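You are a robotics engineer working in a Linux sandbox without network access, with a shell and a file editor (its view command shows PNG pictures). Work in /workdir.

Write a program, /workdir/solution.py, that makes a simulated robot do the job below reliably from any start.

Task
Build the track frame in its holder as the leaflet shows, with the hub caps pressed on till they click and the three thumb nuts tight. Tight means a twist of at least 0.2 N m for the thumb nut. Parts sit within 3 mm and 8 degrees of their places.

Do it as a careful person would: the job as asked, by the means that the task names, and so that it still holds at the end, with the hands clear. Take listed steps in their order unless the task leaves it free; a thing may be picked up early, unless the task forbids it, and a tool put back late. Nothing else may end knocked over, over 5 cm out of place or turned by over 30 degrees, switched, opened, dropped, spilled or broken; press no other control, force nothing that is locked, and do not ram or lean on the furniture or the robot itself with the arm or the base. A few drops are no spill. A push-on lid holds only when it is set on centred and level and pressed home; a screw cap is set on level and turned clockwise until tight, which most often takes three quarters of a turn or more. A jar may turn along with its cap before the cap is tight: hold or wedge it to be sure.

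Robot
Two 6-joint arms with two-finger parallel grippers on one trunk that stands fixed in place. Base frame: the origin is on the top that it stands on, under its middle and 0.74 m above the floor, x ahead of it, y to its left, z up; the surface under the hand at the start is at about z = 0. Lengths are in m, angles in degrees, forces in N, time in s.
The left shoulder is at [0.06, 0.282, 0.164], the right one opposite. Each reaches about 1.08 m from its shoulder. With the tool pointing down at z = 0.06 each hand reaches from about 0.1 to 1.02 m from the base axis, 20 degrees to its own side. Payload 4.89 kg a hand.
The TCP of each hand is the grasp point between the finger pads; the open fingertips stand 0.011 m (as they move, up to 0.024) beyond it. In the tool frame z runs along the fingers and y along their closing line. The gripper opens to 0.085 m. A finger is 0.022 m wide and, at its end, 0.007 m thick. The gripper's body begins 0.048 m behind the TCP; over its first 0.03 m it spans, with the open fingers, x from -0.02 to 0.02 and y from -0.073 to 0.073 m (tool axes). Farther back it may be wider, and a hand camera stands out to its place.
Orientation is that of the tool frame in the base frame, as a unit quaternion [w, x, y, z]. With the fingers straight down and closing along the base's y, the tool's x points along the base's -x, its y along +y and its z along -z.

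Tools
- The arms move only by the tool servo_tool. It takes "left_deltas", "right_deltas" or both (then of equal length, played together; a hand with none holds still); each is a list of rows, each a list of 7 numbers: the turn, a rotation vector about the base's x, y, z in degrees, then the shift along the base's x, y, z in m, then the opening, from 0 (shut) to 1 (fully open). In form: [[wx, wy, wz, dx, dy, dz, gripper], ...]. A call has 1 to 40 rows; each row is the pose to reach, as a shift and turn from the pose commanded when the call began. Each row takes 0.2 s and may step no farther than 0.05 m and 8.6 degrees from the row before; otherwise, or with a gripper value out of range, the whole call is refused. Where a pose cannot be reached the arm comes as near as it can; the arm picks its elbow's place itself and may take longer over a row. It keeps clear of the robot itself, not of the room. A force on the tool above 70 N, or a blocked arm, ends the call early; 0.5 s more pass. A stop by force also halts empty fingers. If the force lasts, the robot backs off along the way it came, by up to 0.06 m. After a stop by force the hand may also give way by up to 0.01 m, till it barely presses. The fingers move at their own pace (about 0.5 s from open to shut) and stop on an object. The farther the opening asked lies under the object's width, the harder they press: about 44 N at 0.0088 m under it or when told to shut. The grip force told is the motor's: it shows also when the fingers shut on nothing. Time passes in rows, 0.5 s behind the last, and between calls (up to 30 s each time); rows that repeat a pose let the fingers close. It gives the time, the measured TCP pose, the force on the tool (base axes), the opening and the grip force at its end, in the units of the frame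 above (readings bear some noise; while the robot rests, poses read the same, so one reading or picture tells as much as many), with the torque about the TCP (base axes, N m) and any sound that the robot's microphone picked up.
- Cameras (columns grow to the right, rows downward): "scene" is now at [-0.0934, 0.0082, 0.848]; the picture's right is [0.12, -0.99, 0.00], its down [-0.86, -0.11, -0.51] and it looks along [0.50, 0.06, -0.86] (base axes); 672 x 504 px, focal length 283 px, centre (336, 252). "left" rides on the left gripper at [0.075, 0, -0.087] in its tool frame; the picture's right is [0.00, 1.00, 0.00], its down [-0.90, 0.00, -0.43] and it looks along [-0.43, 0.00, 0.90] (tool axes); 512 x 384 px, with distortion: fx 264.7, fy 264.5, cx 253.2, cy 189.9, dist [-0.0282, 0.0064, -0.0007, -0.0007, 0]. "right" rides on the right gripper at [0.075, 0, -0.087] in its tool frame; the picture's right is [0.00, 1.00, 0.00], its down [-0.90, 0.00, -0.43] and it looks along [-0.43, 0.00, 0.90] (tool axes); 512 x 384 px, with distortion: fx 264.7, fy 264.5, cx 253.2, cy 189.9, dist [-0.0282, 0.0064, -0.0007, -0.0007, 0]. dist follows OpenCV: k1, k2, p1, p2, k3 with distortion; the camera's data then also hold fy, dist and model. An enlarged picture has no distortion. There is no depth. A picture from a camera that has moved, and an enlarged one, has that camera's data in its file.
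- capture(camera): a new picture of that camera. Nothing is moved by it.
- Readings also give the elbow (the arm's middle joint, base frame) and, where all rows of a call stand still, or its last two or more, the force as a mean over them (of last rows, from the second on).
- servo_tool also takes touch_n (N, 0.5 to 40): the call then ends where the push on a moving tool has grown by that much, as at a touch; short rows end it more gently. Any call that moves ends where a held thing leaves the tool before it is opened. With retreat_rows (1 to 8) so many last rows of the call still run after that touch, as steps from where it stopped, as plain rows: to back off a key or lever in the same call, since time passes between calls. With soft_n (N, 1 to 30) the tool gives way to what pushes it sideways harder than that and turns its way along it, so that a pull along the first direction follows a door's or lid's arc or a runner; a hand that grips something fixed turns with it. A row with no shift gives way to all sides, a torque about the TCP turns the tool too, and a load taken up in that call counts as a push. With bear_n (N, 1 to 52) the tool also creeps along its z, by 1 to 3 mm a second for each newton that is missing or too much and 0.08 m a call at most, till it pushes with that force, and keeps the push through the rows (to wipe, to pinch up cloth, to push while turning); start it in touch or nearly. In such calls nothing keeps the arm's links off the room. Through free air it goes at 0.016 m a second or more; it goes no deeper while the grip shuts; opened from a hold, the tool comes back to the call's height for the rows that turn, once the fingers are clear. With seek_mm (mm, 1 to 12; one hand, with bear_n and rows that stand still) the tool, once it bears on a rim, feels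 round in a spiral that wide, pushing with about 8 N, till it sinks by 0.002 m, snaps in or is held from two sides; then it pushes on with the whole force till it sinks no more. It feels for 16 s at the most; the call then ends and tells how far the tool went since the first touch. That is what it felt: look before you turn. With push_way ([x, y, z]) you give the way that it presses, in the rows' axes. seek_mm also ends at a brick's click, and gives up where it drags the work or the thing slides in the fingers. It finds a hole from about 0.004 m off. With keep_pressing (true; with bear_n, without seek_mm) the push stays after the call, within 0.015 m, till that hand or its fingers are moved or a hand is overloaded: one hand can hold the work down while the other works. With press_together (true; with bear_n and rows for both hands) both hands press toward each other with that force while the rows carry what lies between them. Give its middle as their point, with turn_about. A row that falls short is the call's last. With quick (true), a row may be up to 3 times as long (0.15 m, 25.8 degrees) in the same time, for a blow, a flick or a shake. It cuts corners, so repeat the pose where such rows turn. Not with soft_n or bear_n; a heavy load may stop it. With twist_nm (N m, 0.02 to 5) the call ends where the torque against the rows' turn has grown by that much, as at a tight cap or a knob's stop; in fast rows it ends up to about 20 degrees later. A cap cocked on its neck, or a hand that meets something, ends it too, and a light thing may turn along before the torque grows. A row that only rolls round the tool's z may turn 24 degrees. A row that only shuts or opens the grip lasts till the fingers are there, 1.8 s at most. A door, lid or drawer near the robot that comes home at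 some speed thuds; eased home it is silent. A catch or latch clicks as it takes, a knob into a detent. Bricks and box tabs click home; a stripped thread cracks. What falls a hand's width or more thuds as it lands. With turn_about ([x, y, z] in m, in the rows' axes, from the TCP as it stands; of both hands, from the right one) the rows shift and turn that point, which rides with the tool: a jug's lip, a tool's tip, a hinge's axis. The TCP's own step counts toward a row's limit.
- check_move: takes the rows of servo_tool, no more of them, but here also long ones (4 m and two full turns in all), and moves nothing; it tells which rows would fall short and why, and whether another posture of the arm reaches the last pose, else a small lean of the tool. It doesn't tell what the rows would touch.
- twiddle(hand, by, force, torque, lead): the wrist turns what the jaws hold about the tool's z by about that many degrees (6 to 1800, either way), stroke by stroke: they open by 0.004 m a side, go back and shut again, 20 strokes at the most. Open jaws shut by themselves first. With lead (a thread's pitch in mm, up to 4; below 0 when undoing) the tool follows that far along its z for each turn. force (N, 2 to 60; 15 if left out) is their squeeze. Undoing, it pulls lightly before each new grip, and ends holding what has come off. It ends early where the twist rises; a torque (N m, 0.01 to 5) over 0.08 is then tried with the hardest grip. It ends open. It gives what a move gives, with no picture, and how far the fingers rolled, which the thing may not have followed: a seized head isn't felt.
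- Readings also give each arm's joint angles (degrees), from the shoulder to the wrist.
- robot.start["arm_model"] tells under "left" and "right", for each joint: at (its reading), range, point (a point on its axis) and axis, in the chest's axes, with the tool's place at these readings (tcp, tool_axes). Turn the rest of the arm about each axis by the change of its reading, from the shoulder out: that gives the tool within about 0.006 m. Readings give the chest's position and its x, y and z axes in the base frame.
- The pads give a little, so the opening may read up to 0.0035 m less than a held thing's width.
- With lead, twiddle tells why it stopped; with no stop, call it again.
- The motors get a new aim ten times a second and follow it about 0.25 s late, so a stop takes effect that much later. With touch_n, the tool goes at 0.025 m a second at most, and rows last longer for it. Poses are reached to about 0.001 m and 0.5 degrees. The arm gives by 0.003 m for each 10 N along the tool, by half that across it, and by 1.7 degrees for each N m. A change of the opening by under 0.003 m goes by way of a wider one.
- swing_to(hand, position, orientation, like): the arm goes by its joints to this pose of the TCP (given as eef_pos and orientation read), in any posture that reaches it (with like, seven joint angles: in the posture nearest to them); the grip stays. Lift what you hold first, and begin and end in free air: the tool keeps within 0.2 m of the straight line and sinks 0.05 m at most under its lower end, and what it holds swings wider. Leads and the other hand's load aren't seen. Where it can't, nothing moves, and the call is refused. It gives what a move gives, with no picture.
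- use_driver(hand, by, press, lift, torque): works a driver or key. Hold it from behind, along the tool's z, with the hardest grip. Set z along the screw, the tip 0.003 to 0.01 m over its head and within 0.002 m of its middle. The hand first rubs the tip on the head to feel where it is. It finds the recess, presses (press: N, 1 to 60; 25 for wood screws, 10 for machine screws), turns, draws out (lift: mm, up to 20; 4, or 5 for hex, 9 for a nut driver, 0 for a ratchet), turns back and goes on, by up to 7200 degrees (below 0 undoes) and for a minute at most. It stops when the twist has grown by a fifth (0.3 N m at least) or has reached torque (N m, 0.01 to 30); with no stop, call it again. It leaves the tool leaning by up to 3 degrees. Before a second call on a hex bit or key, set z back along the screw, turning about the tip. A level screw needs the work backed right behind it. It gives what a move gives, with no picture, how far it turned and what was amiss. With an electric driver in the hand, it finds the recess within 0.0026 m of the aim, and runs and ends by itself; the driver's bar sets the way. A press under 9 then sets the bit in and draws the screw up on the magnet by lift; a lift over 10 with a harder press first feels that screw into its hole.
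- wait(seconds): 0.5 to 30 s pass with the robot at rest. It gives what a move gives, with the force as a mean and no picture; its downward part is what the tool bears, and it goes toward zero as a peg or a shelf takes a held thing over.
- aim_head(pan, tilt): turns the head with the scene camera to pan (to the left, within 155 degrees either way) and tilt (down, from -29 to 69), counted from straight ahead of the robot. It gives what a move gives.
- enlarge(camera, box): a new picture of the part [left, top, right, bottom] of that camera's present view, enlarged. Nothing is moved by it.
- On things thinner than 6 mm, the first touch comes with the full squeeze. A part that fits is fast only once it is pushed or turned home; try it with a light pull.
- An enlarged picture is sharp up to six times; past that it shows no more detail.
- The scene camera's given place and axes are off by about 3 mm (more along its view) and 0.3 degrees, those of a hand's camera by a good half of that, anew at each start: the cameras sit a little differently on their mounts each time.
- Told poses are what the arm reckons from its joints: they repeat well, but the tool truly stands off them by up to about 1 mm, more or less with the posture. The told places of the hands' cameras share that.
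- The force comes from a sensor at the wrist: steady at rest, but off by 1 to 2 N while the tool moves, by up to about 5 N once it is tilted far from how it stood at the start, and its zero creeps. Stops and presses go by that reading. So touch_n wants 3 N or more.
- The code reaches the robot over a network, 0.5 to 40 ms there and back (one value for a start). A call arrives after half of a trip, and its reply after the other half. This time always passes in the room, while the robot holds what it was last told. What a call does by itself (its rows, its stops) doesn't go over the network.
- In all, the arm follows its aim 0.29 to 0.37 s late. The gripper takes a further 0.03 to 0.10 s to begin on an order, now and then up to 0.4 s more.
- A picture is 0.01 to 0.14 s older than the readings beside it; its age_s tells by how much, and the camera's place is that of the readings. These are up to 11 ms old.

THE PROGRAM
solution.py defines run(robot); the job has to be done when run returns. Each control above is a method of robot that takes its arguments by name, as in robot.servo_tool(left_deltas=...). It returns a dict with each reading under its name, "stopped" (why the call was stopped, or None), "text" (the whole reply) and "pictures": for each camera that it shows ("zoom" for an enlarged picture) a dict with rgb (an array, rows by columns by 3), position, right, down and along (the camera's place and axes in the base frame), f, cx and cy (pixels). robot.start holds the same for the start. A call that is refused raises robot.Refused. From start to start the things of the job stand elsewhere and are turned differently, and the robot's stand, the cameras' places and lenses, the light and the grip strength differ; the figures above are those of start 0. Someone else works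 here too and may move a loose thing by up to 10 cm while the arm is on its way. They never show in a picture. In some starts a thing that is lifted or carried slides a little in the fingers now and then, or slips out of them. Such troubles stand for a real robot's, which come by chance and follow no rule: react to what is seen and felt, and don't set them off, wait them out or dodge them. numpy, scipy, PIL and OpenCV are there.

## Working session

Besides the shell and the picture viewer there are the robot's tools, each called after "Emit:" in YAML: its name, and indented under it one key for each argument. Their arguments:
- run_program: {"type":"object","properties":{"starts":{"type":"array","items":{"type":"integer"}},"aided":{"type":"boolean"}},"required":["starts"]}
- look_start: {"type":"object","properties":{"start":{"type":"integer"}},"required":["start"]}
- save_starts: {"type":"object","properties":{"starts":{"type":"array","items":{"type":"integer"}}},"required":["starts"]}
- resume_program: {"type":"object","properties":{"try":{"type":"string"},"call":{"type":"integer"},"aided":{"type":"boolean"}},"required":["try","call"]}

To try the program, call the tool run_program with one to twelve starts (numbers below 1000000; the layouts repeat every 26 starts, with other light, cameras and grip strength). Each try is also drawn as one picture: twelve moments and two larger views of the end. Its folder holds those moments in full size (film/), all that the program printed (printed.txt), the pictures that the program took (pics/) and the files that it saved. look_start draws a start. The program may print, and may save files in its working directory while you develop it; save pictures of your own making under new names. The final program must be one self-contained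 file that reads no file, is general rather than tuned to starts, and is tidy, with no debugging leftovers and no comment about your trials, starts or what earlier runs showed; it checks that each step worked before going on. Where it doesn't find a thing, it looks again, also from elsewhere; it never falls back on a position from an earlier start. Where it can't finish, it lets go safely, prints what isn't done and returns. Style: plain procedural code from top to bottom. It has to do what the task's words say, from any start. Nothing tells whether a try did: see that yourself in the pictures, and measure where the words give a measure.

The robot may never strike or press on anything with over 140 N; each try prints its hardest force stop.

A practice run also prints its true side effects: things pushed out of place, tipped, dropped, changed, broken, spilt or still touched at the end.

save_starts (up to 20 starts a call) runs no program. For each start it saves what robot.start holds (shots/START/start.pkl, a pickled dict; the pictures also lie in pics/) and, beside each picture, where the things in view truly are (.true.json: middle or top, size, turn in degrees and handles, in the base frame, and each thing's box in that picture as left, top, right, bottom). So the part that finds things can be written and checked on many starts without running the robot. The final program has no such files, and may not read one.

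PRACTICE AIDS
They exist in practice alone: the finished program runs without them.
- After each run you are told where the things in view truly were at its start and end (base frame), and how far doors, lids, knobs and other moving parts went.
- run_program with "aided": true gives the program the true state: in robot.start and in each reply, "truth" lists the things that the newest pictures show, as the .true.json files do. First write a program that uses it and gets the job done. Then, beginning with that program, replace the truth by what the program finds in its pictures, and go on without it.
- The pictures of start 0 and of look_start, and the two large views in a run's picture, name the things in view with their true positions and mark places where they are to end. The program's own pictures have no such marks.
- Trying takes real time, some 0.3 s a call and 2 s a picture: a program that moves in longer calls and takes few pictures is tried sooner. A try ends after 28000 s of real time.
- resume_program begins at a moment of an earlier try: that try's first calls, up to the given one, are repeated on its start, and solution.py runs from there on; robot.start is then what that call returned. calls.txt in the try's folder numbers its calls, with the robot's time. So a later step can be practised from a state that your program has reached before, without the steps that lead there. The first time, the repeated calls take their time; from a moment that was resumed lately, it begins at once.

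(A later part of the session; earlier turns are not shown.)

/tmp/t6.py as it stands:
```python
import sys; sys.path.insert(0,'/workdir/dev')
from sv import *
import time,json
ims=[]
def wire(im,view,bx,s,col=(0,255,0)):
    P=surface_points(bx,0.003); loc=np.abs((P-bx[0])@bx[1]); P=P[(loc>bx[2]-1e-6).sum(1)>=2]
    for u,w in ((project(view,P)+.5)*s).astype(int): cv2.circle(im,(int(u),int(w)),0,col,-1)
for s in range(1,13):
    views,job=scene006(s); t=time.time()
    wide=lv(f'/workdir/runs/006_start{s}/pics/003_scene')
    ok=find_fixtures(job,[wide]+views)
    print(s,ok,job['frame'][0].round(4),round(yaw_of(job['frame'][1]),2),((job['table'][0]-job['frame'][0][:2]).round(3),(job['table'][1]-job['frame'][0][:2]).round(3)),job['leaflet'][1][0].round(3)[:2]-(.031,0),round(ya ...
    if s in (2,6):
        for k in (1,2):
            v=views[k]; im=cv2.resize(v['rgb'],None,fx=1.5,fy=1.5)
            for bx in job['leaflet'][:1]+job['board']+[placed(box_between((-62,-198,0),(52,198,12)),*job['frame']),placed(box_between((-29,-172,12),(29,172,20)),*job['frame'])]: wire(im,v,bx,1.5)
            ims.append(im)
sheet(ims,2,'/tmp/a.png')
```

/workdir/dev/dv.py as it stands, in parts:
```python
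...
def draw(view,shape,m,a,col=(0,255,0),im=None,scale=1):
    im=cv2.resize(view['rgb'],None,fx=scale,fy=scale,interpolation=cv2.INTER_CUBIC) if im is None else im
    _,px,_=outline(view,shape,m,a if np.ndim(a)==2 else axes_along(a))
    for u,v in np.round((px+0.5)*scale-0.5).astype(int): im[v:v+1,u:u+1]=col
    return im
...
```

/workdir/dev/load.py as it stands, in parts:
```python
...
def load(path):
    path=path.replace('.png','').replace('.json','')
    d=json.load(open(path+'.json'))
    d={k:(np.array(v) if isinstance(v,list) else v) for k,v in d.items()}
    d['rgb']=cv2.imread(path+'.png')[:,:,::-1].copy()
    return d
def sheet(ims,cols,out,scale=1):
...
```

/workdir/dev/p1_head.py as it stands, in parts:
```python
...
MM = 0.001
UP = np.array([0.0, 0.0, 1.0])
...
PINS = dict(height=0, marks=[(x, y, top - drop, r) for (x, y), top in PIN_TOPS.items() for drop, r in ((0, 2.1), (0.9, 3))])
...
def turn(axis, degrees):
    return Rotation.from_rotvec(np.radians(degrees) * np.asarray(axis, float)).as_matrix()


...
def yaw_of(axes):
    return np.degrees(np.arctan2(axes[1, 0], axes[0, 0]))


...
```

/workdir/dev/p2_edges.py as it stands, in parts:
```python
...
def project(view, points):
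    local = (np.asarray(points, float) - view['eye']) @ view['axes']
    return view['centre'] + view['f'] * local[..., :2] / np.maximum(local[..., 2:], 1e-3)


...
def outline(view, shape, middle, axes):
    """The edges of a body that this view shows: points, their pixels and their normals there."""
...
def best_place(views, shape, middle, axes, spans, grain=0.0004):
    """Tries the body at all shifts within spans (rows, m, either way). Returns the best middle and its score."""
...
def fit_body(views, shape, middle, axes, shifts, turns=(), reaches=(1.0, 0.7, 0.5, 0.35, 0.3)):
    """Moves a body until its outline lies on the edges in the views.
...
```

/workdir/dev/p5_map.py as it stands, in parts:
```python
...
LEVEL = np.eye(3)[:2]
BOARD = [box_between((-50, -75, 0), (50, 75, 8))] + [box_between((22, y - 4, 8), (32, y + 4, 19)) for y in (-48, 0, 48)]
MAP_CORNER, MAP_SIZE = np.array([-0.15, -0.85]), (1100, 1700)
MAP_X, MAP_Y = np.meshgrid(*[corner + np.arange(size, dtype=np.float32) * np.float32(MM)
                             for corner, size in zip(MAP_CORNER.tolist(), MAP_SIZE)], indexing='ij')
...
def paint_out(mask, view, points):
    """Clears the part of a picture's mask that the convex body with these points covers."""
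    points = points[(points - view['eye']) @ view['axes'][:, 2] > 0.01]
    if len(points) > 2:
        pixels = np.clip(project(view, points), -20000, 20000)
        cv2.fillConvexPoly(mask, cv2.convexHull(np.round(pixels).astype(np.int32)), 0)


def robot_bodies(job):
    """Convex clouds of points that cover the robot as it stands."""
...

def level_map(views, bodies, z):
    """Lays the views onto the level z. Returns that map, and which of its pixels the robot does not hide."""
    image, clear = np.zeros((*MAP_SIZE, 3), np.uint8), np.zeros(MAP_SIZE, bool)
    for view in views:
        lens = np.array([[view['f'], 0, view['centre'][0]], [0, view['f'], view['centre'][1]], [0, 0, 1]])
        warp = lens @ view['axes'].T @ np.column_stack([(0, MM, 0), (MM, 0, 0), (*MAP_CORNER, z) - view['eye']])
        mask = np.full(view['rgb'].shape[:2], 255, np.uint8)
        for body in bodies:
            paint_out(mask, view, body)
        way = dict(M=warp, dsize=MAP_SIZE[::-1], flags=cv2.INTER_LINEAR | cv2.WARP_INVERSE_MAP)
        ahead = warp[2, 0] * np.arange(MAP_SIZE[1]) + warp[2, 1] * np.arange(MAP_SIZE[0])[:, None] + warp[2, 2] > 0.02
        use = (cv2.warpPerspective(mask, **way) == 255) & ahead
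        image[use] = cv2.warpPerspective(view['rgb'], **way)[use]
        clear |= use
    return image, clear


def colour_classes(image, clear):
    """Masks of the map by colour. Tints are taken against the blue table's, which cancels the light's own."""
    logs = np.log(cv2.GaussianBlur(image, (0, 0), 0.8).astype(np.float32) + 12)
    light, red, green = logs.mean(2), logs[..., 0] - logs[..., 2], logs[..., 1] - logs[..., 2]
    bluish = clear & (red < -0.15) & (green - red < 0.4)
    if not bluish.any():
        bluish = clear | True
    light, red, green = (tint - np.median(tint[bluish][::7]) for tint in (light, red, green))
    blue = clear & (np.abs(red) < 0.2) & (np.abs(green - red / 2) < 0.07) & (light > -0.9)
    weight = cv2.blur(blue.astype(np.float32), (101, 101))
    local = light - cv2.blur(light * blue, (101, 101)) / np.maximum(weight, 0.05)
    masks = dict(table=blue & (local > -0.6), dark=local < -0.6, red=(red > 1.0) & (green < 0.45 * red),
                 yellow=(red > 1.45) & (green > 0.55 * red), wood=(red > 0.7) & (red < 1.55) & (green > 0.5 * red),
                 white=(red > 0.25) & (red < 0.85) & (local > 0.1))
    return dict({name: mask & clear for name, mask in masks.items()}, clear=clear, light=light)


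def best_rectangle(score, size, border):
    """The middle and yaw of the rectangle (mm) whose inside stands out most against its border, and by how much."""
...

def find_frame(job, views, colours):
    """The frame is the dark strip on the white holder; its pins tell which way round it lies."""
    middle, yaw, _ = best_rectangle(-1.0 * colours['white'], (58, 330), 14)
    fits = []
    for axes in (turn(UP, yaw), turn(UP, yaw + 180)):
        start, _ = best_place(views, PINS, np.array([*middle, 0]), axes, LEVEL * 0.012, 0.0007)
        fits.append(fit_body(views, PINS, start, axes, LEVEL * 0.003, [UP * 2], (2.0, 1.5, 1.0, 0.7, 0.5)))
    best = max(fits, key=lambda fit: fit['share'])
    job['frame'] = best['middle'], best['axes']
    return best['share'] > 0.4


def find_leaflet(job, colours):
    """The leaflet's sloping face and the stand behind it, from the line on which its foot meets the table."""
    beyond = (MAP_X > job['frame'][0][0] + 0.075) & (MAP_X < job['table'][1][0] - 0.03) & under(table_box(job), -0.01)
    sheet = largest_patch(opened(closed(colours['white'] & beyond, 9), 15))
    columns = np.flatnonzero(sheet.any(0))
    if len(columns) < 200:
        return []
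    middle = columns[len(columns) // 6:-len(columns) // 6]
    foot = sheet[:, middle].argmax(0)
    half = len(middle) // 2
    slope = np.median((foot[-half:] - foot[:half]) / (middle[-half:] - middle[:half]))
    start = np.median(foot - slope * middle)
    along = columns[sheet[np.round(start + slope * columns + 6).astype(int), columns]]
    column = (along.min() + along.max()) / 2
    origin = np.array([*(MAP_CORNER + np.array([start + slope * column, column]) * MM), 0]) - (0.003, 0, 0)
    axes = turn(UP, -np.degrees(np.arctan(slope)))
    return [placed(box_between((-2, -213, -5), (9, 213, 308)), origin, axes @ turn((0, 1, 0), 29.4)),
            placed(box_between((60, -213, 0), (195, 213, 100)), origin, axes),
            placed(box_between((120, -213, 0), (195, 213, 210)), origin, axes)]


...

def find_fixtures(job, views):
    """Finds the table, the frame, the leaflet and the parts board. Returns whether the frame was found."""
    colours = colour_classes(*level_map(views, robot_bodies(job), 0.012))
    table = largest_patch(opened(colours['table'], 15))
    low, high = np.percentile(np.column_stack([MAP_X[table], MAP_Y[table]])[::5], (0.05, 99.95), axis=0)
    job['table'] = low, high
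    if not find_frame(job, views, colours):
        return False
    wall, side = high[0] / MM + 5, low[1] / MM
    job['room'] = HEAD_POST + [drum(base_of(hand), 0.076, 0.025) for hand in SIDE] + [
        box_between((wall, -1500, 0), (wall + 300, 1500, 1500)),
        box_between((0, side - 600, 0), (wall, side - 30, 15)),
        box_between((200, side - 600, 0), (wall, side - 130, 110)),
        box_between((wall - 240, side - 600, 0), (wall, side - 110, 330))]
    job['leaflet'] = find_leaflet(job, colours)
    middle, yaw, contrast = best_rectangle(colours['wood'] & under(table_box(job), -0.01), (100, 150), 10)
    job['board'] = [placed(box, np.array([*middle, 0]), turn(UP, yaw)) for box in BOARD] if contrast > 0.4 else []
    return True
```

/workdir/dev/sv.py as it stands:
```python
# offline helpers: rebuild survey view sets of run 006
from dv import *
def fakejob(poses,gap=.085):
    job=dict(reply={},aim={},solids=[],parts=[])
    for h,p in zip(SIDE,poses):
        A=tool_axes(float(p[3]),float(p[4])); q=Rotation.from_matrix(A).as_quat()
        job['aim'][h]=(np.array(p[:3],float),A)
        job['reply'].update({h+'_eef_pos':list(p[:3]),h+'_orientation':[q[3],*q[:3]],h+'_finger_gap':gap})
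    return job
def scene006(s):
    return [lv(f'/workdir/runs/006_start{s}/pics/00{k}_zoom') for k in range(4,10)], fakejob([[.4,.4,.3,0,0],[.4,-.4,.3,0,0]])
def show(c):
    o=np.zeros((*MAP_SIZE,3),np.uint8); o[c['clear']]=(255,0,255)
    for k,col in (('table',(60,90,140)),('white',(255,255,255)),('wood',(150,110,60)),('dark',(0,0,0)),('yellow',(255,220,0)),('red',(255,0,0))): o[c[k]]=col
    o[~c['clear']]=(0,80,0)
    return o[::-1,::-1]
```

View /workdir/start0/pics/000_scene.png

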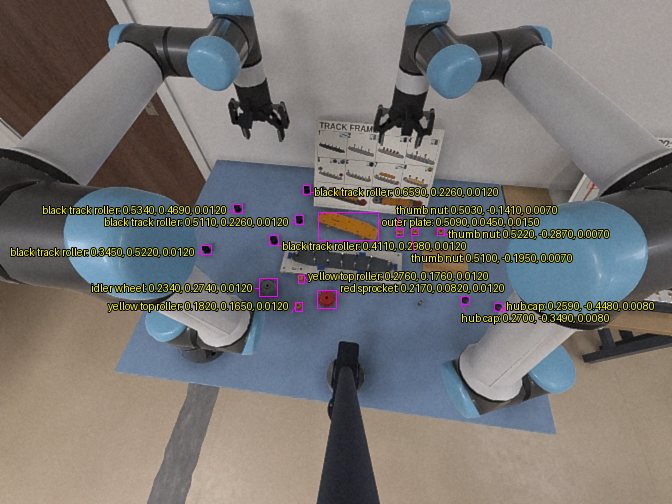

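```bash
cd /workdir/dev; cat > /tmp/t7.py <<'E'
import sys; sys.path.insert(0,'/workdir/dev')
from sv import *
import time,json
s=1
views,job=scene006(s)
im,clear=level_map(views,robot_bodies(job),0.012)
c=colour_classes(im,clear)
print(best_rectangle(-1.0*c['white'],(58,330),14))
print([ (t['name'],t.get('middle'),t.get('top')) for t in json.load(open(f'/workdir/runs/006_start{s}/truth.json'))][:40])
sheet([im[::-1,::-1],show(c)],1,'/tmp/a.png',0.6)
E
python3 /tmp/t7.py; ls /workdir/runs/006_start1 /workdir/runs/006_start1/pics; cat e6.py
```

```text
(array([0.3555, 0.1115]), np.float64(0.0), np.float32(0.617205))
[('black track roller', None, None), ('black track roller', None, None), ('black track roller', None, None), ('black track roller', None, None), ('yellow top roller', None, None), ('idler wheel', None, None), ('red sprocket', None, None), ('spacer sleeve', None, None), ('spacer sleeve', None, None), ('spacer sleeve', None, None), ('outer plate', None, None), ('thumb nut', None, None), ('thumb nut', None, None), ('thumb nut', None, None), ('hub cap', None, None), ('hub cap', None, None), ('black track roller', None, None), ('yellow top roller', None, None), ('white hose end', None, None)]
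/workdir/runs/006_start1:
calls.txt
film
film.png
pics
printed.txt
solution.py
truth.json

/workdir/runs/006_start1/pics:
000_left.json
000_left.png
000_right.json
000_right.png
000_scene.json
000_scene.png
003_scene.json
003_scene.png
004_zoom.json
004_zoom.png
005_zoom.json
005_zoom.png
006_zoom.json
006_zoom.png
007_zoom.json
007_zoom.png
008_zoom.json
008_zoom.png
009_zoom.json
009_zoom.png
010_left.json
010_left.png
011_right.json
011_right.png
013_left.json
013_left.png
014_right.json
014_right.png

TRUTH=[{'name': 'black track roller', 'centre': [0.505, 0.232, 0.012], 'size': [0.026, 0.026, 0.024], 'yaw': 33.0, 'tilt': 0, 'foot_top_z': [0.0, 0.024]}, {'name': 'black track roller', 'centre': [0.22, 0.215, 0.012], 'size': [0.026, 0.026, 0.024], 'yaw': 32.0, 'tilt': 0, 'foot_top_z': [0.0, 0.024]}, {'name': 'black track roller', 'centre': [0.452, 0.238, 0.012], 'size': [0.026, 0.026, 0.024], 'yaw': -74.0, 'tilt': 0, 'foot_top_z': [0.0, 0.024]}, {'name': 'black track roller', 'centre': [0.191, 0.299, 0.012], 'size': [0.026, 0.026, 0.024], 'yaw': -19.0, 'tilt': 0, 'foot_top_z': [0.0, 0.024]}, {'name': 'black track roller', 'centre': [0.264, 0.442, 0.012], 'size': [0.026, 0.026, 0.024], 'yaw': -96.0, 'tilt': 0, 'foot_top_z': [0.0, 0.024]}, {'name': 'yellow top roller', 'centre': [0.408, 0.305, 0.012], 'size': [0.018, 0.018, 0.024], 'yaw': 110.0, 'tilt': 0, 'foot_top_z': [0.0, 0.024]}, {'name': 'idler wheel', 'centre': [0.333, 0.34, 0.012], 'size': [0.058, 0.058, 0.024], 'yaw': 39.0, 'tilt': 0, 'foot_top_z': [0.0, 0.024]}, {'name': 'red sprocket', 'centre': [0.488, -0.143, 0.012], 'size': [0.057, 0.056, 0.024], 'yaw': -129.0, 'tilt': 0, 'foot_top_z': [0.0, 0.024]}, {'name': 'spacer sleeve', 'centre': [0.555, -0.192, 0.013], 'size': [0.012, 0.012, 0.025], 'yaw': 68.0, 'tilt':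 0, 'foot_top_z': [0.0, 0.025]}, {'name': 'outer plate', 'centre': [0.469, 0.076, 0.015], 'size': [0.224, 0.058, 0.006], 'yaw': -89.0, 'tilt': 0, 'foot_top_z': [0.012, 0.018]}, {'name': 'thumb nut', 'centre': [0.122, -0.276, 0.007], 'size': [0.026, 0.026, 0.014], 'yaw': 54.0, 'tilt': 0, 'foot_top_z': [0.0, 0.014]}, {'name': 'thumb nut', 'centre': [0.222, -0.186, 0.007], 'size': [0.026, 0.026, 0.014], 'yaw': 18.0, 'tilt': 0, 'foot_top_z': [0.0, 0.014]}, {'name': 'thumb nut', 'centre': [0.297, -0.313, 0.007], 'size': [0.026, 0.026, 0.014], 'yaw': 156.0, 'tilt': 0, 'foot_top_z': [0.0, 0.014]}, {'name': 'hub cap', 'centre': [0.565, -0.315, 0.008], 'size': [0.02, 0.02, 0.015], 'yaw': -60.0, 'tilt': 0, 'foot_top_z': [0.0, 0.015]}, {'name': 'leaflet', 'centre': [0.666, 0.067, 0.133], 'size': [0.42, 0.193, 0.265], 'yaw': -92.0, 'tilt': 0, 'foot_top_z': [0.0, 0.265]}, {'name': 'parts board', 'centre': [0.405, -0.295, 0.01], 'size': [0.15, 0.1, 0.019], 'yaw': -90.0, 'tilt': 0, 'foot_top_z': [0.0, 0.019]}, {'name': 'white hose', 'centre': [0.46, -0.595, 0.003], 'corners': [[0.331, -0.597, 0.006], [0.331, -0.597, 0.006], [0.589, -0.597, 0.006], [0.589, -0.597, 0.006]], 'top_z': 0.006}, {'name': 'white hose end', 'centre': [0.314, -0.597, 0.006], 'size': [0.012, 0.014, 0.036], 'yaw': -90.0, 'tilt': 90, 'foot_top_z': [-0.003, 0.015]}, {'name': 'green hose', 'centre': [0.46, -0.641, 0.003], 'corners': [[0.331, -0.64, 0.006], [0.331, -0.64, 0.006], [0.589, -0.64, 0.006], [0.589, -0.64, 0.006]], 'top_z': 0.006}, {'name': 'spacer sleeve', 'centre': [0.175, 0.025, 0.013], 'size': [0.012, 0.012, 0.025], 'yaw': 171.0, 'tilt': 0, 'foot_top_z': [0.0, 0.025]}, {'name': 'spacer sleeve', 'centre': [0.128, -0.17, 0.013], 'size': [0.012, 0.012, 0.025], 'yaw': 72.0, 'tilt': 0, 'foot_top_z': [0.0, 0.025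]}, {'name': 'yellow top roller', 'centre': [0.203, 0.372, 0.012], 'size': [0.018, 0.018, 0.024], 'yaw': -53.0, 'tilt': 0, 'foot_top_z': [0.0, 0.024]}, {'name': 'hub cap', 'centre': [0.125, -0.326, 0.008], 'size': [0.02, 0.02, 0.015], 'yaw': 133.0, 'tilt': 0, 'foot_top_z': [0.0, 0.015]}]
NAMES={'black track roller':'roller','yellow top roller':'top roller','red sprocket':'sprocket','spacer sleeve':'sleeve','thumb nut':'nut','hub cap':'cap','idler wheel':'idler','outer plate':'plate'}
def say(job,h,tag):
    r=job['reply']
    print(tag,'t%.0f'%r['clock'],(np.array(r[h+'_eef_pos'])*1000).round(1),'F',r[h+'_force'],'M',r[h+'_moment'],'g',r[h+'_finger_gap'],r['stopped'],[k for k in r if 'sound' in k or 'heard' in k] and {k:r[k] for k in r if 'sound' in k or 'heard' in k})
def zoom(job,h,P,half):
    p,R=measured(job,h)
    v=dict(eye=p+R@np.array([0.075,0,-0.087]),axes=R@np.array([[0,1.,0],[-0.903,0,-0.43],[-0.43,0,0.903]]).T,f=264.7,centre=np.array([253.2,189.9]))
    u,w=project(v,P); u=np.clip(u,half,512-half); w=np.clip(w,half*.75,384-half*.75)
    return job['robot'].enlarge(camera=h,box=[float(x) for x in (u-half,w-half*.75,u+half,w+half*.75)])
def pick(job,h,part,yaw=None,off=(0,0,0)):
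    sh=PARTS[part['kind']]; g=sh['grip']*MM
    z=part['middle'][2]-sh['height']/2*MM+sh['tip']*MM+tip_beyond(g)
    yaws=np.arange(-180,180,10.) if yaw is None else np.array([yaw])
    P=np.column_stack([np.tile([*(part['middle']+off)[:2],z],(len(yaws),1)),yaws,0*yaws])
    room=np.minimum(room_at(job,h,P,g+.016,part),room_at(job,h,backed(P,.05),g+.016,part))
    k=np.argmax(np.minimum(room,.008)-1e-6*np.abs(yaws)); P=P[k]
    job['gap'][h]=g+.016
    why=travel(job,h,backed(P,.05)); print('pick',part['kind'],P.round(3),room[k].round(4),why); assert why is None and room[k]>0
    zoom(job,h,part['middle'],50 if g<.04 else 90)
    drive(job,h,line(aimed(job,h),P,.01))
    gap=set_gap(job,h,0); say(job,h,'shut')
    p,R=measured(job,h)
    part['held']=(part['middle']-p)@R*(1,0,1) if part['kind']!='plate' else (part['middle']-p)@R
    part['gap']=gap; part['yaw_in']=part['yaw']-P[3]
    r=sh.get('radius',29)*MM; t=np.linspace(0,6.28,13)
    part['points']=part['held']+np.c_[r*np.cos(t),r*np.sin(t),0*t+sh['height']/2*MM]
    job['load'][h]=part
    shift(job,h,(0,0,.03),.015); say(job,h,'lifted')
def over(job,h,part,xy,foot,yaw):
    R=tool_axes(yaw,0.); m=np.array([*xy,foot+PARTS[part['kind']]['height']/2*MM])
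    return np.array([*(m-R@part['held']),yaw,0])
def let_go(job,h,part,xy,foot):
    set_gap(job,h,part['gap']+.008); say(job,h,'open')
    part['middle']=np.array([*xy,foot+PARTS[part['kind']]['height']/2*MM]); job['load'][h]=None
    shift(job,h,(0,0,.055)); zoom(job,h,part['middle'],70)
def put(job,h,part,xy,top,seat,yaw,offsets=((0,0),),force=6):
    hov=over(job,h,part,xy,.075,yaw)
    print('travel',travel(job,h,hov)); zoom(job,h,[*xy,.08],90)
    for o in offsets:
        a=over(job,h,part,np.array(xy)+np.array(o)*MM,top+.003,yaw)
        drive(job,h,line(aimed(job,h),a)); mend_aim(job,h)
        f0=reading(job,h,'force')
        b=moved(a,(0,0,seat-top-.003-.003))
        drive(job,h,line(a,b,.003),touch_n=force)
        p,R=measured(job,h)
        foot=p+R@part['held']-UP*PARTS[part['kind']]['height']/2*MM
        print(' off',o,'foot',((foot-[*xy,0])*1000).round(1),'dF',(reading(job,h,'force')-f0).round(1),'M',reading(job,h,'moment'),str(job['reply']['stopped'])[:60])
        if o is not offsets[-1]:
            shift(job,h,(0,0,a[2]-p[2]),.01); mend_aim(job,h)

def tail(job):
    t=job['reply']['text']; print('   >>',t[t.index('head pan'):][28:420].replace('\n','|'))
def foot(job,h,part,xy):
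    p,R=measured(job,h); return ((p+R@part['held']-UP*PARTS[part['kind']]['height']/2*MM-[*xy,0])*1000).round(1)
def run(robot):
    job=dict(robot=robot,reply=robot.start,aim={},readings={},gap={h:.085 for h in SIDE},load={h:None for h in SIDE},solids=[],parts=[])
    for h in SIDE: lose_aim(job,h)
    PARK={h:np.array([.40,.50*SIDE[h],.28,0,0]) for h in SIDE}
    for h in SIDE: travel(job,h,PARK[h])
    T=TRUTH
    job['parts']=[dict(kind=NAMES[t['name']],middle=np.array(t['centre']),axis=UP,yaw=t['yaw']+(90 if t['name']=='outer plate' else 0)) for t in T if t['name'] in NAMES]
    F=np.array([.355,.05,0]); L=np.array([.666,.067,0])
    job['solids']=[drum((0,0,0),.05,.9),(F+(0,0,.01),np.eye(3),np.array([.06,.2,.01])),(L+(-.022,0,.13),turn((0,1,0),29.4),np.array([.004,.21,.152]))]
    pins={'sleeve':[(10,-95),(10,0),(10,95)],'roller':[(-20,y) for y in (-88,-44,0,44,88)],'top roller':[(20,-48),(20,48)],'idler':[(0,152)],'sprocket':[(0,-152)]}
    pins['cap']=pins['idler']+pins['sprocket']; pins['nut']=pins['sleeve']
    for k in ('sleeve','roller','top roller','cap'):
        for xy in pins[k]: job['solids'].append(drum(F+(xy[0]*MM,xy[1]*MM,0),.003,.06 if k=='sleeve' else .051))
    h='right'
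    print(travel(job,h,[.27,-.2,.2,140,-35])); robot.capture(camera=h)
    def nxt(kind):
        c=[p for p in job['parts'] if p['kind']==kind and not p.get('done')]
        c.sort(key=lambda p:-min(np.linalg.norm(p['middle']-base_of(x)) for x in SIDE))
        c[0]['done']=True; return c[0]
    for n,xy in enumerate(pins['sleeve']):
        part=nxt('sleeve'); xy=F[:2]+np.array(xy)*MM; pick(job,h,part)
        travel(job,h,over(job,h,part,xy,.075,0.))
        def start(o,z=.062):
            a=over(job,h,part,xy+np.array(o)*MM,z,0.); drive(job,h,line(aimed(job,h),a,.02)); mend_aim(job,h); return a
        def up():
            shift(job,h,(0,0,over(job,h,part,xy,.066,0.)[2]-aimed(job,h)[2]),.01); mend_aim(job,h)
        if n==0:
            for o in ((1.2,0),(0,-1.2),(0,2.0)):
                a=start(o)
                for k in range(5):
                    shift(job,h,(0,0,-.002)); f=foot(job,h,part,xy); print('plain',o,f,reading(job,h,'force'))
                    if reading(job,h,'force')[2]>22 or f[2]<55: break
                up()
            for o in ((1.2,0),(0,1.8)):
                a=start(o); shift(job,h,(0,0,-.010),.001,soft_n=2); print('soft',o,foot(job,h,part,xy),reading(job,h,'force'),job['reply']['clock'],aimed(job,h)[3:].round(1)); tail(job); up()
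            for o in ((1.2,0),(0,-2.5)):
                a=start(o,.061); print(job['reply']['clock']); drive(job,h,[aimed(job,h)]*2,bear_n=10,seek_mm=4); print('seek',o,foot(job,h,part,xy),reading(job,h,'force'),job['reply']['clock'],aimed(job,h)[3:].round(1)); tail(job); up()
        a=start((0.9,0)); shift(job,h,(0,0,-.040),.004,touch_n=14); print('touch14',foot(job,h,part,xy),reading(job,h,'force'),job['reply']['clock'],str(job['reply']['stopped'])[:40])
        let_go(job,h,part,xy,.02)
    part=nxt('cap'); xy=F[:2]+np.array(pins['cap'][1])*MM; pick(job,h,part)
    travel(job,h,over(job,h,part,xy,.07,90.)); zoom(job,h,[*xy,.07],70)
    a=over(job,h,part,xy,.053,90.); drive(job,h,line(aimed(job,h),a))
    for k in range(14):
        shift(job,h,(0,0,-.0015)); print('cap',foot(job,h,part,xy),reading(job,h,'force')); 
        if 'click' in job['reply']['text'] or 'sound' in job['reply']['text']: tail(job); print([k for k in job['reply'] if not k.startswith(('left','right'))])
        if reading(job,h,'force')[2]>38: break
    shift(job,h,(0,0,.006)); print('cap back',foot(job,h,part,xy),reading(job,h,'force'))
    for k in range(2): shift(job,h,(0,0,.002)); print('cap pull',foot(job,h,part,xy),reading(job,h,'force'))
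    let_go(job,h,part,xy,.043)
    part=nxt('plate')
    pick(job,h,part,part['yaw']+90*-SIDE[h],turn(UP,part['yaw'])@(0,.022*SIDE[h],0))
    put(job,h,part,F[:2],.06,.045,-part['yaw_in'],force=12)
    let_go(job,h,part,F[:2],.045); part['yaw']=0
    part=nxt('nut'); xy=F[:2]+np.array(pins['nut'][0])*MM
    pick(job,h,part); put(job,h,part,xy,.06,.051,190.,force=5)
    def roll(by,dz,n,**kw):
        a=aimed(job,h); P=a+np.arange(1,n+1)[:,None]/n*np.array([0,0,dz,by,0])
        position,axes=job['aim'][h]
        rows=[[0,0,float(p[3]-a[3]),0,0,float(p[2]-a[2]),job['gap'][h]/FULL_GAP] for p in P]
        job['reply']=robot.servo_tool(**{h+'_deltas':rows},**kw); job['aim'][h]=P[-1,:3],tool_axes(P[-1,3],P[-1,4])
        if job['reply']['stopped']: lose_aim(job,h)
    for k in range(11):
        set_gap(job,h,.023)
        try: roll(-300,-.0008,13,twist_nm=.12)
        except robot.Refused as e: print('refused',e); roll(-300,0,13,twist_nm=.12)
        say(job,h,'stroke'); print(job['reply'][h+'_joint angles'][-1],job['reply'][h+'_finger_force'])
        if job['reply']['stopped']: tail(job); break
        set_gap(job,h,.033); roll(300,0,13)
        if k%2==1: zoom(job,h,[*xy,.062],44)
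    job['reply']=r=robot.twiddle(hand=h,by=120,force=15,torque=0.35,lead=1.0); lose_aim(job,h); say(job,h,'twiddle'); tail(job)
    job['gap'][h]=.034; zoom(job,h,[*xy,.062],44)
    a=aimed(job,h); drive(job,h,sweep(h,a,np.array([*a[:3],40,0]))); set_gap(job,h,0)
    for k in range(6):
        drive(job,h,[aimed(job,h)+(0,0,0,-1,0)]*3); say(job,h,'1deg')
        if abs(reading(job,h,'moment')[2])>.5: break
    set_gap(job,h,.034); job['load'][h]=None; shift(job,h,(0,0,.05))
```

View /tmp/a.png

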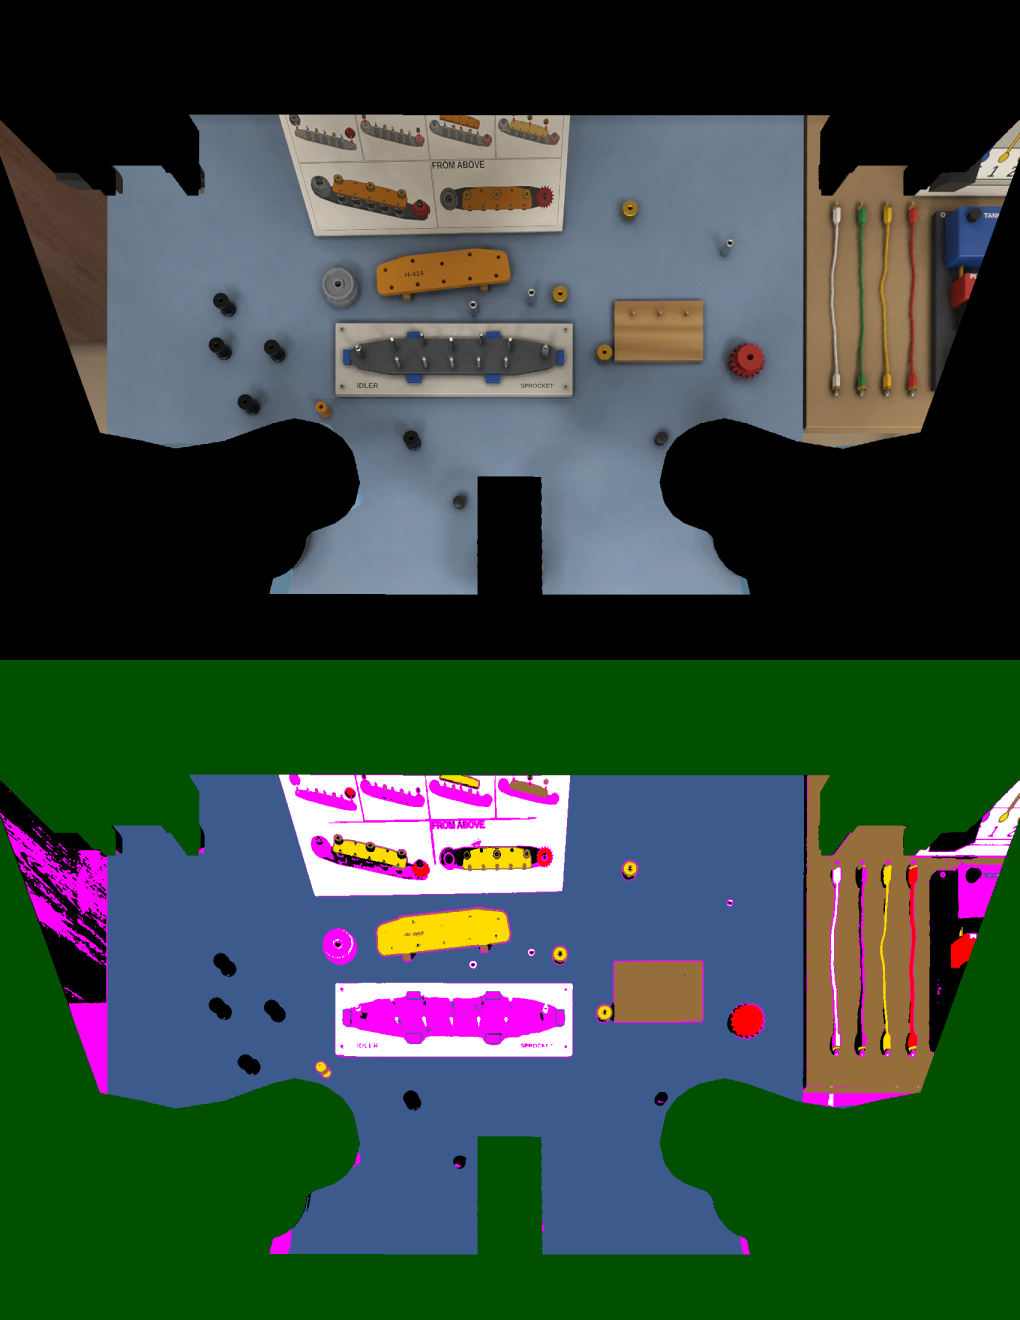

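```bash
cd /workdir/dev; sed -i 's/axes, LEVEL \* 0.012, 0.0007)/axes, axes.T[:2] * ((0.012,), (0.021,)), 0.0007)/' p5_map.py; sed -i 's/ok=find_fixtures(job,\[wide\]+views)/ok=find_fixtures(job,[wide]+views); print([round(fit_body(vs,PINS,*job["frame"],LEVEL*.001)["share"],2) for vs in (views,[wide])],end=" ")/' /tmp/t6.py; python3 /tmp/t6.py
```

```text
[0.41, 0.44] 1 True [0.3486 0.0925 0.    ] -0.58 (array([-0.413, -0.582]), array([0.424, 0.577])) [0.654 0.122] 1.1 [ 0.395 -0.248] 0.0 2.1
[0.43, 0.45] 2 True [0.3027 0.1053 0.    ] -0.8 (array([-0.448, -0.584]), array([0.427, 0.587])) [0.608 0.001] 2.1 [ 0.352 -0.236] 0.0 1.9
[0.34, 0.47] Traceback (most recent call last):
  File "/tmp/t6.py", line 12, in <module>
    print(s,ok,job['frame'][0].round(4),round(yaw_of(job['frame'][1]),2),((job['table'][0]-job['frame'][0][:2]).round(3),(job['table'][1]-job['frame'][0][:2]).round(3)),job['leaflet'][1][0].round(3)[:2]-(.031,0),round(yaw_of(job['leaflet'][1][1]),1),job['board'][0][0].round(3)[:2],yaw_of(job['board'][0][1]).round(),round(time.time()-t,1))
                                                                                                                                                                         ~~~^^^^^^^^^^^
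KeyError: 'leaflet'
```

```bash
cd /workdir/dev; cat > /tmp/t7.py <<'E'
import sys; sys.path.insert(0,'/workdir/dev')
from sv import *
import time,json
ims=[]
for s in (1,3,4):
    views,job=scene006(s)
    im,clear=level_map(views,robot_bodies(job),0.012)
    c=colour_classes(im,clear)
    print(find_frame(job,views,c),job['frame'][0],yaw_of(job['frame'][1]))
    v=max(views,key=lambda v:outline(v,PINS,*job['frame'])[0].shape[0])
    o=draw(v,PINS,*job['frame'],scale=3)
    u,w=((project(v,job['frame'][0]+(0,0,.04))+.5)*3).astype(int)
    ims.append(o[max(w-200,0):w+200,max(u-700,0):u+700])
sheet(ims,1,'/tmp/a.png')
E
python3 /tmp/t7.py
```

```text
False [0.35075914 0.09277902 0.        ] -0.1391010228655278
True [ 0.35235041 -0.00137775  0.        ] 0.06539228730751655
True [0.35600534 0.05791025 0.        ] 0.10115000127072266
```

View /tmp/a.png

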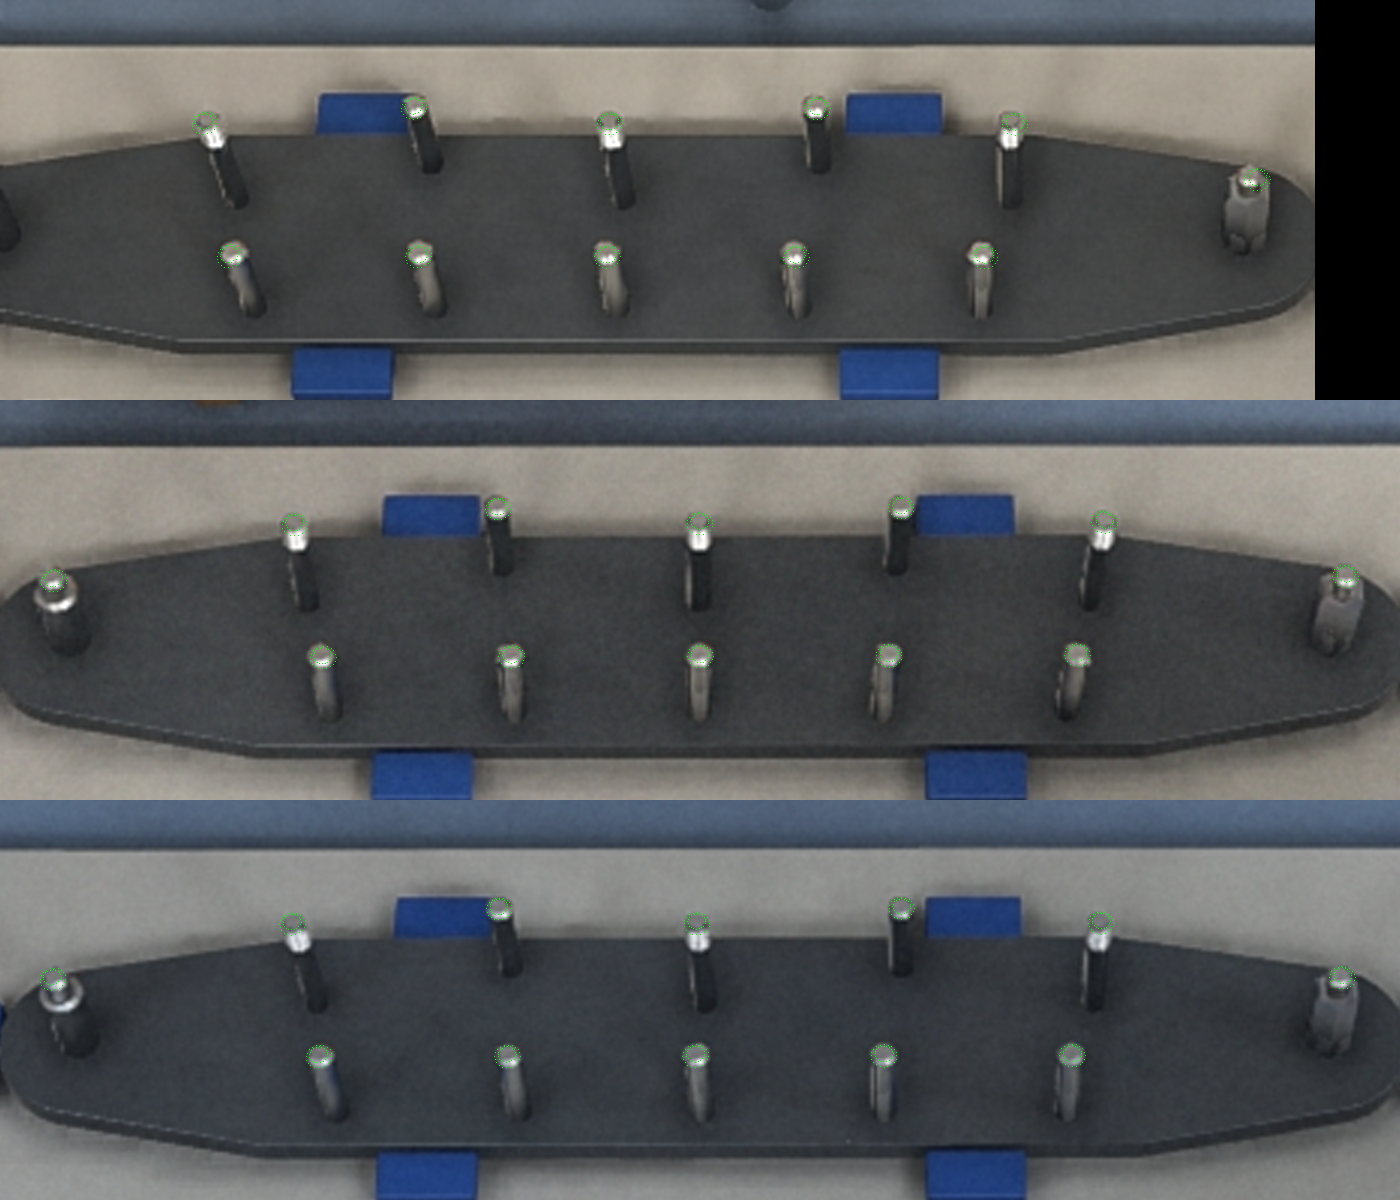

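```bash
cd /workdir/dev; python3 - <<'E'
import re
s=open('p5_map.py').read()
a=s.index('def level_map'); b=s.index('def colour_classes')
s=s[:a]+'''def table_map(views, bodies):
    """Lays views from one place onto the map. That is a view too; 'clear' tells what the bodies do not hide."""
    eye = views[0]['eye']
    chart = dict(rgb=np.zeros((*MAP_SIZE, 3), np.uint8), clear=np.zeros(MAP_SIZE, bool), eye=eye, f=(eye[2] - MAP_Z) / MM,
                 axes=np.array([[0, 1, 0], [1, 0, 0], [0, 0, -1.0]]), centre=(eye[:2] - MAP_CORNER)[::-1] / MM)
    for view in views:
        lens = np.array([[view['f'], 0, view['centre'][0]], [0, view['f'], view['centre'][1]], [0, 0, 1]])
        warp = lens @ view['axes'].T @ np.column_stack([(0, MM, 0), (MM, 0, 0), (*MAP_CORNER, MAP_Z) - view['eye']])
        mask = np.full(view['rgb'].shape[:2], 255, np.uint8)
        for body in bodies:
            paint_out(mask, view, body)
        way = dict(M=warp, dsize=MAP_SIZE[::-1], flags=cv2.INTER_LINEAR | cv2.WARP_INVERSE_MAP)
        ahead = warp[2, 0] * np.arange(MAP_SIZE[1]) + warp[2, 1] * np.arange(MAP_SIZE[0])[:, None] + warp[2, 2] > 0.02
        shown = (cv2.warpPerspective(np.full_like(mask, 255), **way) == 255) & ahead
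        chart['rgb'][shown] = cv2.warpPerspective(view['rgb'], **way)[shown]
        chart['clear'] |= (cv2.warpPerspective(mask, **way) == 255) & ahead
    chart['clear'] &= np.hypot(MAP_X - eye[0], MAP_Y - eye[1]) < 1.6 * eye[2]
    return dict(chart, **colour_classes(chart['rgb'], chart['clear']))


'''+s[b:]
s=s.replace("MAP_CORNER, MAP_SIZE = np.array([-0.15, -0.85]), (1100, 1700)","MAP_CORNER, MAP_SIZE, MAP_Z = np.array([-0.15, -0.85]), (1100, 1700), 0.012")
s=s.replace("return dict({name: mask & clear for name, mask in masks.items()}, clear=clear, light=light)","return {name: mask & clear for name, mask in masks.items()}")
a=s.index('def find_frame'); b=s.index('def find_leaflet')
s=s[:a]+'''def find_frame(job, chart):
    """The frame is the dark strip on the white holder; its pins tell which way round it lies."""
    middle, yaw, _ = best_rectangle(-1.0 * chart['white'], (58, 330), 14)
    tries = []
    for axes in (turn(UP, yaw + more) for more in (-1, 0, 1, 179, 180, 181)):
        spans = axes.T[:2] * ((0.012,), (0.021,))
        tries.append((*best_place([chart], PINS, np.array([*middle, 0]), axes, spans, 0.001), axes))
    middle, score, axes = max(tries, key=lambda found: found[1])
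    fit = fit_body([chart], PINS, middle, axes, LEVEL * 0.002, [UP], (2.0, 1.5, 1.0))
    job['frame'] = fit['middle'], fit['axes']
    return score > 0.4


'''+s[b:]
s=s.replace("def find_leaflet(job, colours)","def find_leaflet(job, chart)").replace("colours['","chart['").replace("find_leaflet(job, colours)","find_leaflet(job, chart)")
s=s.replace("def find_fixtures(job, views):","def find_fixtures(job, chart):").replace("    colours = colour_classes(*level_map(views, robot_bodies(job), 0.012))\n","").replace("find_frame(job, views, colours)","find_frame(job, chart)")
open('p5_map.py','w').write(s)
E
sed -i 's/    return score > 0.4/    job["dbg"]=[round(float(t[1]),2) for t in tries]\n    return score > 0.4/' p5_map.py
sed -i 's/ok=find_fixtures(job,\[wide\]+views).*/ok=find_fixtures(job,table_map([wide]+views,robot_bodies(job))); print(job["dbg"],end=" ")/' /tmp/t6.py; python3 /tmp/t6.py; python3 - <<'E'
import json
for s in range(1,13):
    T=json.load(open(f'/workdir/runs/006_start{s}/truth.json'))
    print(s,[(t['name'],t['centre'][:2],t['yaw']) for t in T if t['name'] in('leaflet','parts board')])
E
```

```text
[0.59, 0.6, 0.55, 0.37, 0.38, 0.39] 1 True [0.351  0.0927 0.    ] -0.13 (array([-0.415, -0.582]), array([0.422, 0.577])) [0.654 0.122] 1.1 [ 0.395 -0.248] 0.0 2.8
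[0.58, 0.65, 0.62, 0.39, 0.4, 0.41] 2 True [0.303  0.1053 0.    ] 0.2 (array([-0.448, -0.584]), array([0.427, 0.587])) [0.608 0.001] 2.1 [ 0.352 -0.236] 0.0 2.6
[0.58, 0.65, 0.59, 0.39, 0.4, 0.4] 3 True [ 0.3507 -0.0014  0.    ] 0.15 (array([-0.419, -0.588]), array([0.427, 0.586])) [ 0.669 -0.001] 0.0 [ 0.399 -0.332] 6.0 2.6
[0.55, 0.63, 0.59, 0.39, 0.37, 0.38] 4 True [0.3551 0.0576 0.    ] 0.08 (array([-0.417, -0.616]), array([0.425, 0.584])) [0.646 0.042] 1.8 [ 0.403 -0.284] 0.0 2.6
[0.54, 0.62, 0.6, 0.38, 0.38, 0.38] 5 True [ 0.3029 -0.0507  0.    ] 0.12 (array([-0.418, -0.582]), array([0.427, 0.585])) [ 0.597 -0.082] 1.1 [ 0.356 -0.384] 0.0 2.7
[0.5, 0.54, 0.6, 0.38, 0.39, 0.41] 6 True [ 0.3031 -0.0024  0.    ] -0.68 (array([-0.449, -0.589]), array([0.43 , 0.585])) [ 0.621 -0.02 ] 1.1 [ 0.34  -0.376] -18.0 2.6
[0.55, 0.63, 0.61, 0.41, 0.39, 0.39] 7 True [ 0.358  -0.0523  0.    ] 0.19 (array([-0.421, -0.587]), array([0.43 , 0.587])) [0.656 0.067] 0.4 [ 0.408 -0.396] 0.0 2.7
[0.54, 0.59, 0.58, 0.39, 0.39, 0.39] 8 True [ 0.3501 -0.0011  0.    ] 0.08 (array([-0.417, -0.583]), array([0.423, 0.582])) [ 0.665 -0.001] 0.0 [ 0.395 -0.34 ] 0.0 2.6
[0.61, 0.65, 0.59, 0.4, 0.42, 0.4] 9 True [0.3556 0.0005 0.    ] 0.05 (array([-0.421, -0.587]), array([0.429, 0.588])) [0.646 0.025] 2.1 [ 0.408 -0.332] 0.0 2.6
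[0.57, 0.63, 0.57, 0.39, 0.4, 0.41] 10 True [0.348  0.0497 0.    ] 0.14 (array([-0.417, -0.584]), array([0.424, 0.583])) [0.663 0.049] -0.4 [ 0.412 -0.248] 6.0 2.5
[0.61, 0.65, 0.58, 0.38, 0.39, 0.39] 11 True [0.3538 0.0505 0.    ] 0.02 (array([-0.418, -0.585]), array([0.43 , 0.586])) [0.667 0.069] 1.1 [ 0.428 -0.308] -4.0 2.6
[0.57, 0.56, 0.52, 0.4, 0.39, 0.38] 12 True [0.3483 0.0568 0.    ] -0.73 (array([-0.414, -0.576]), array([0.423, 0.581])) [0.649 0.072] -1.8 [ 0.391 -0.28 ] 0.0 2.6
1 []
2 [('leaflet', [0.617, -0.007], -88.0), ('parts board', [0.355, -0.245], -90.0)]
3 []
4 [('leaflet', [0.654, 0.032], -88.0)]
5 [('leaflet', [0.607, -0.084], -89.0), ('parts board', [0.358, -0.388], -92.0)]
6 [('leaflet', [0.629, -0.019], -89.0)]
7 []
8 []
9 []
10 []
11 [('parts board', [0.432, -0.313], -93.0)]
12 [('leaflet', [0.666, 0.067], -92.0), ('parts board', [0.405, -0.295], -90.0)]
```

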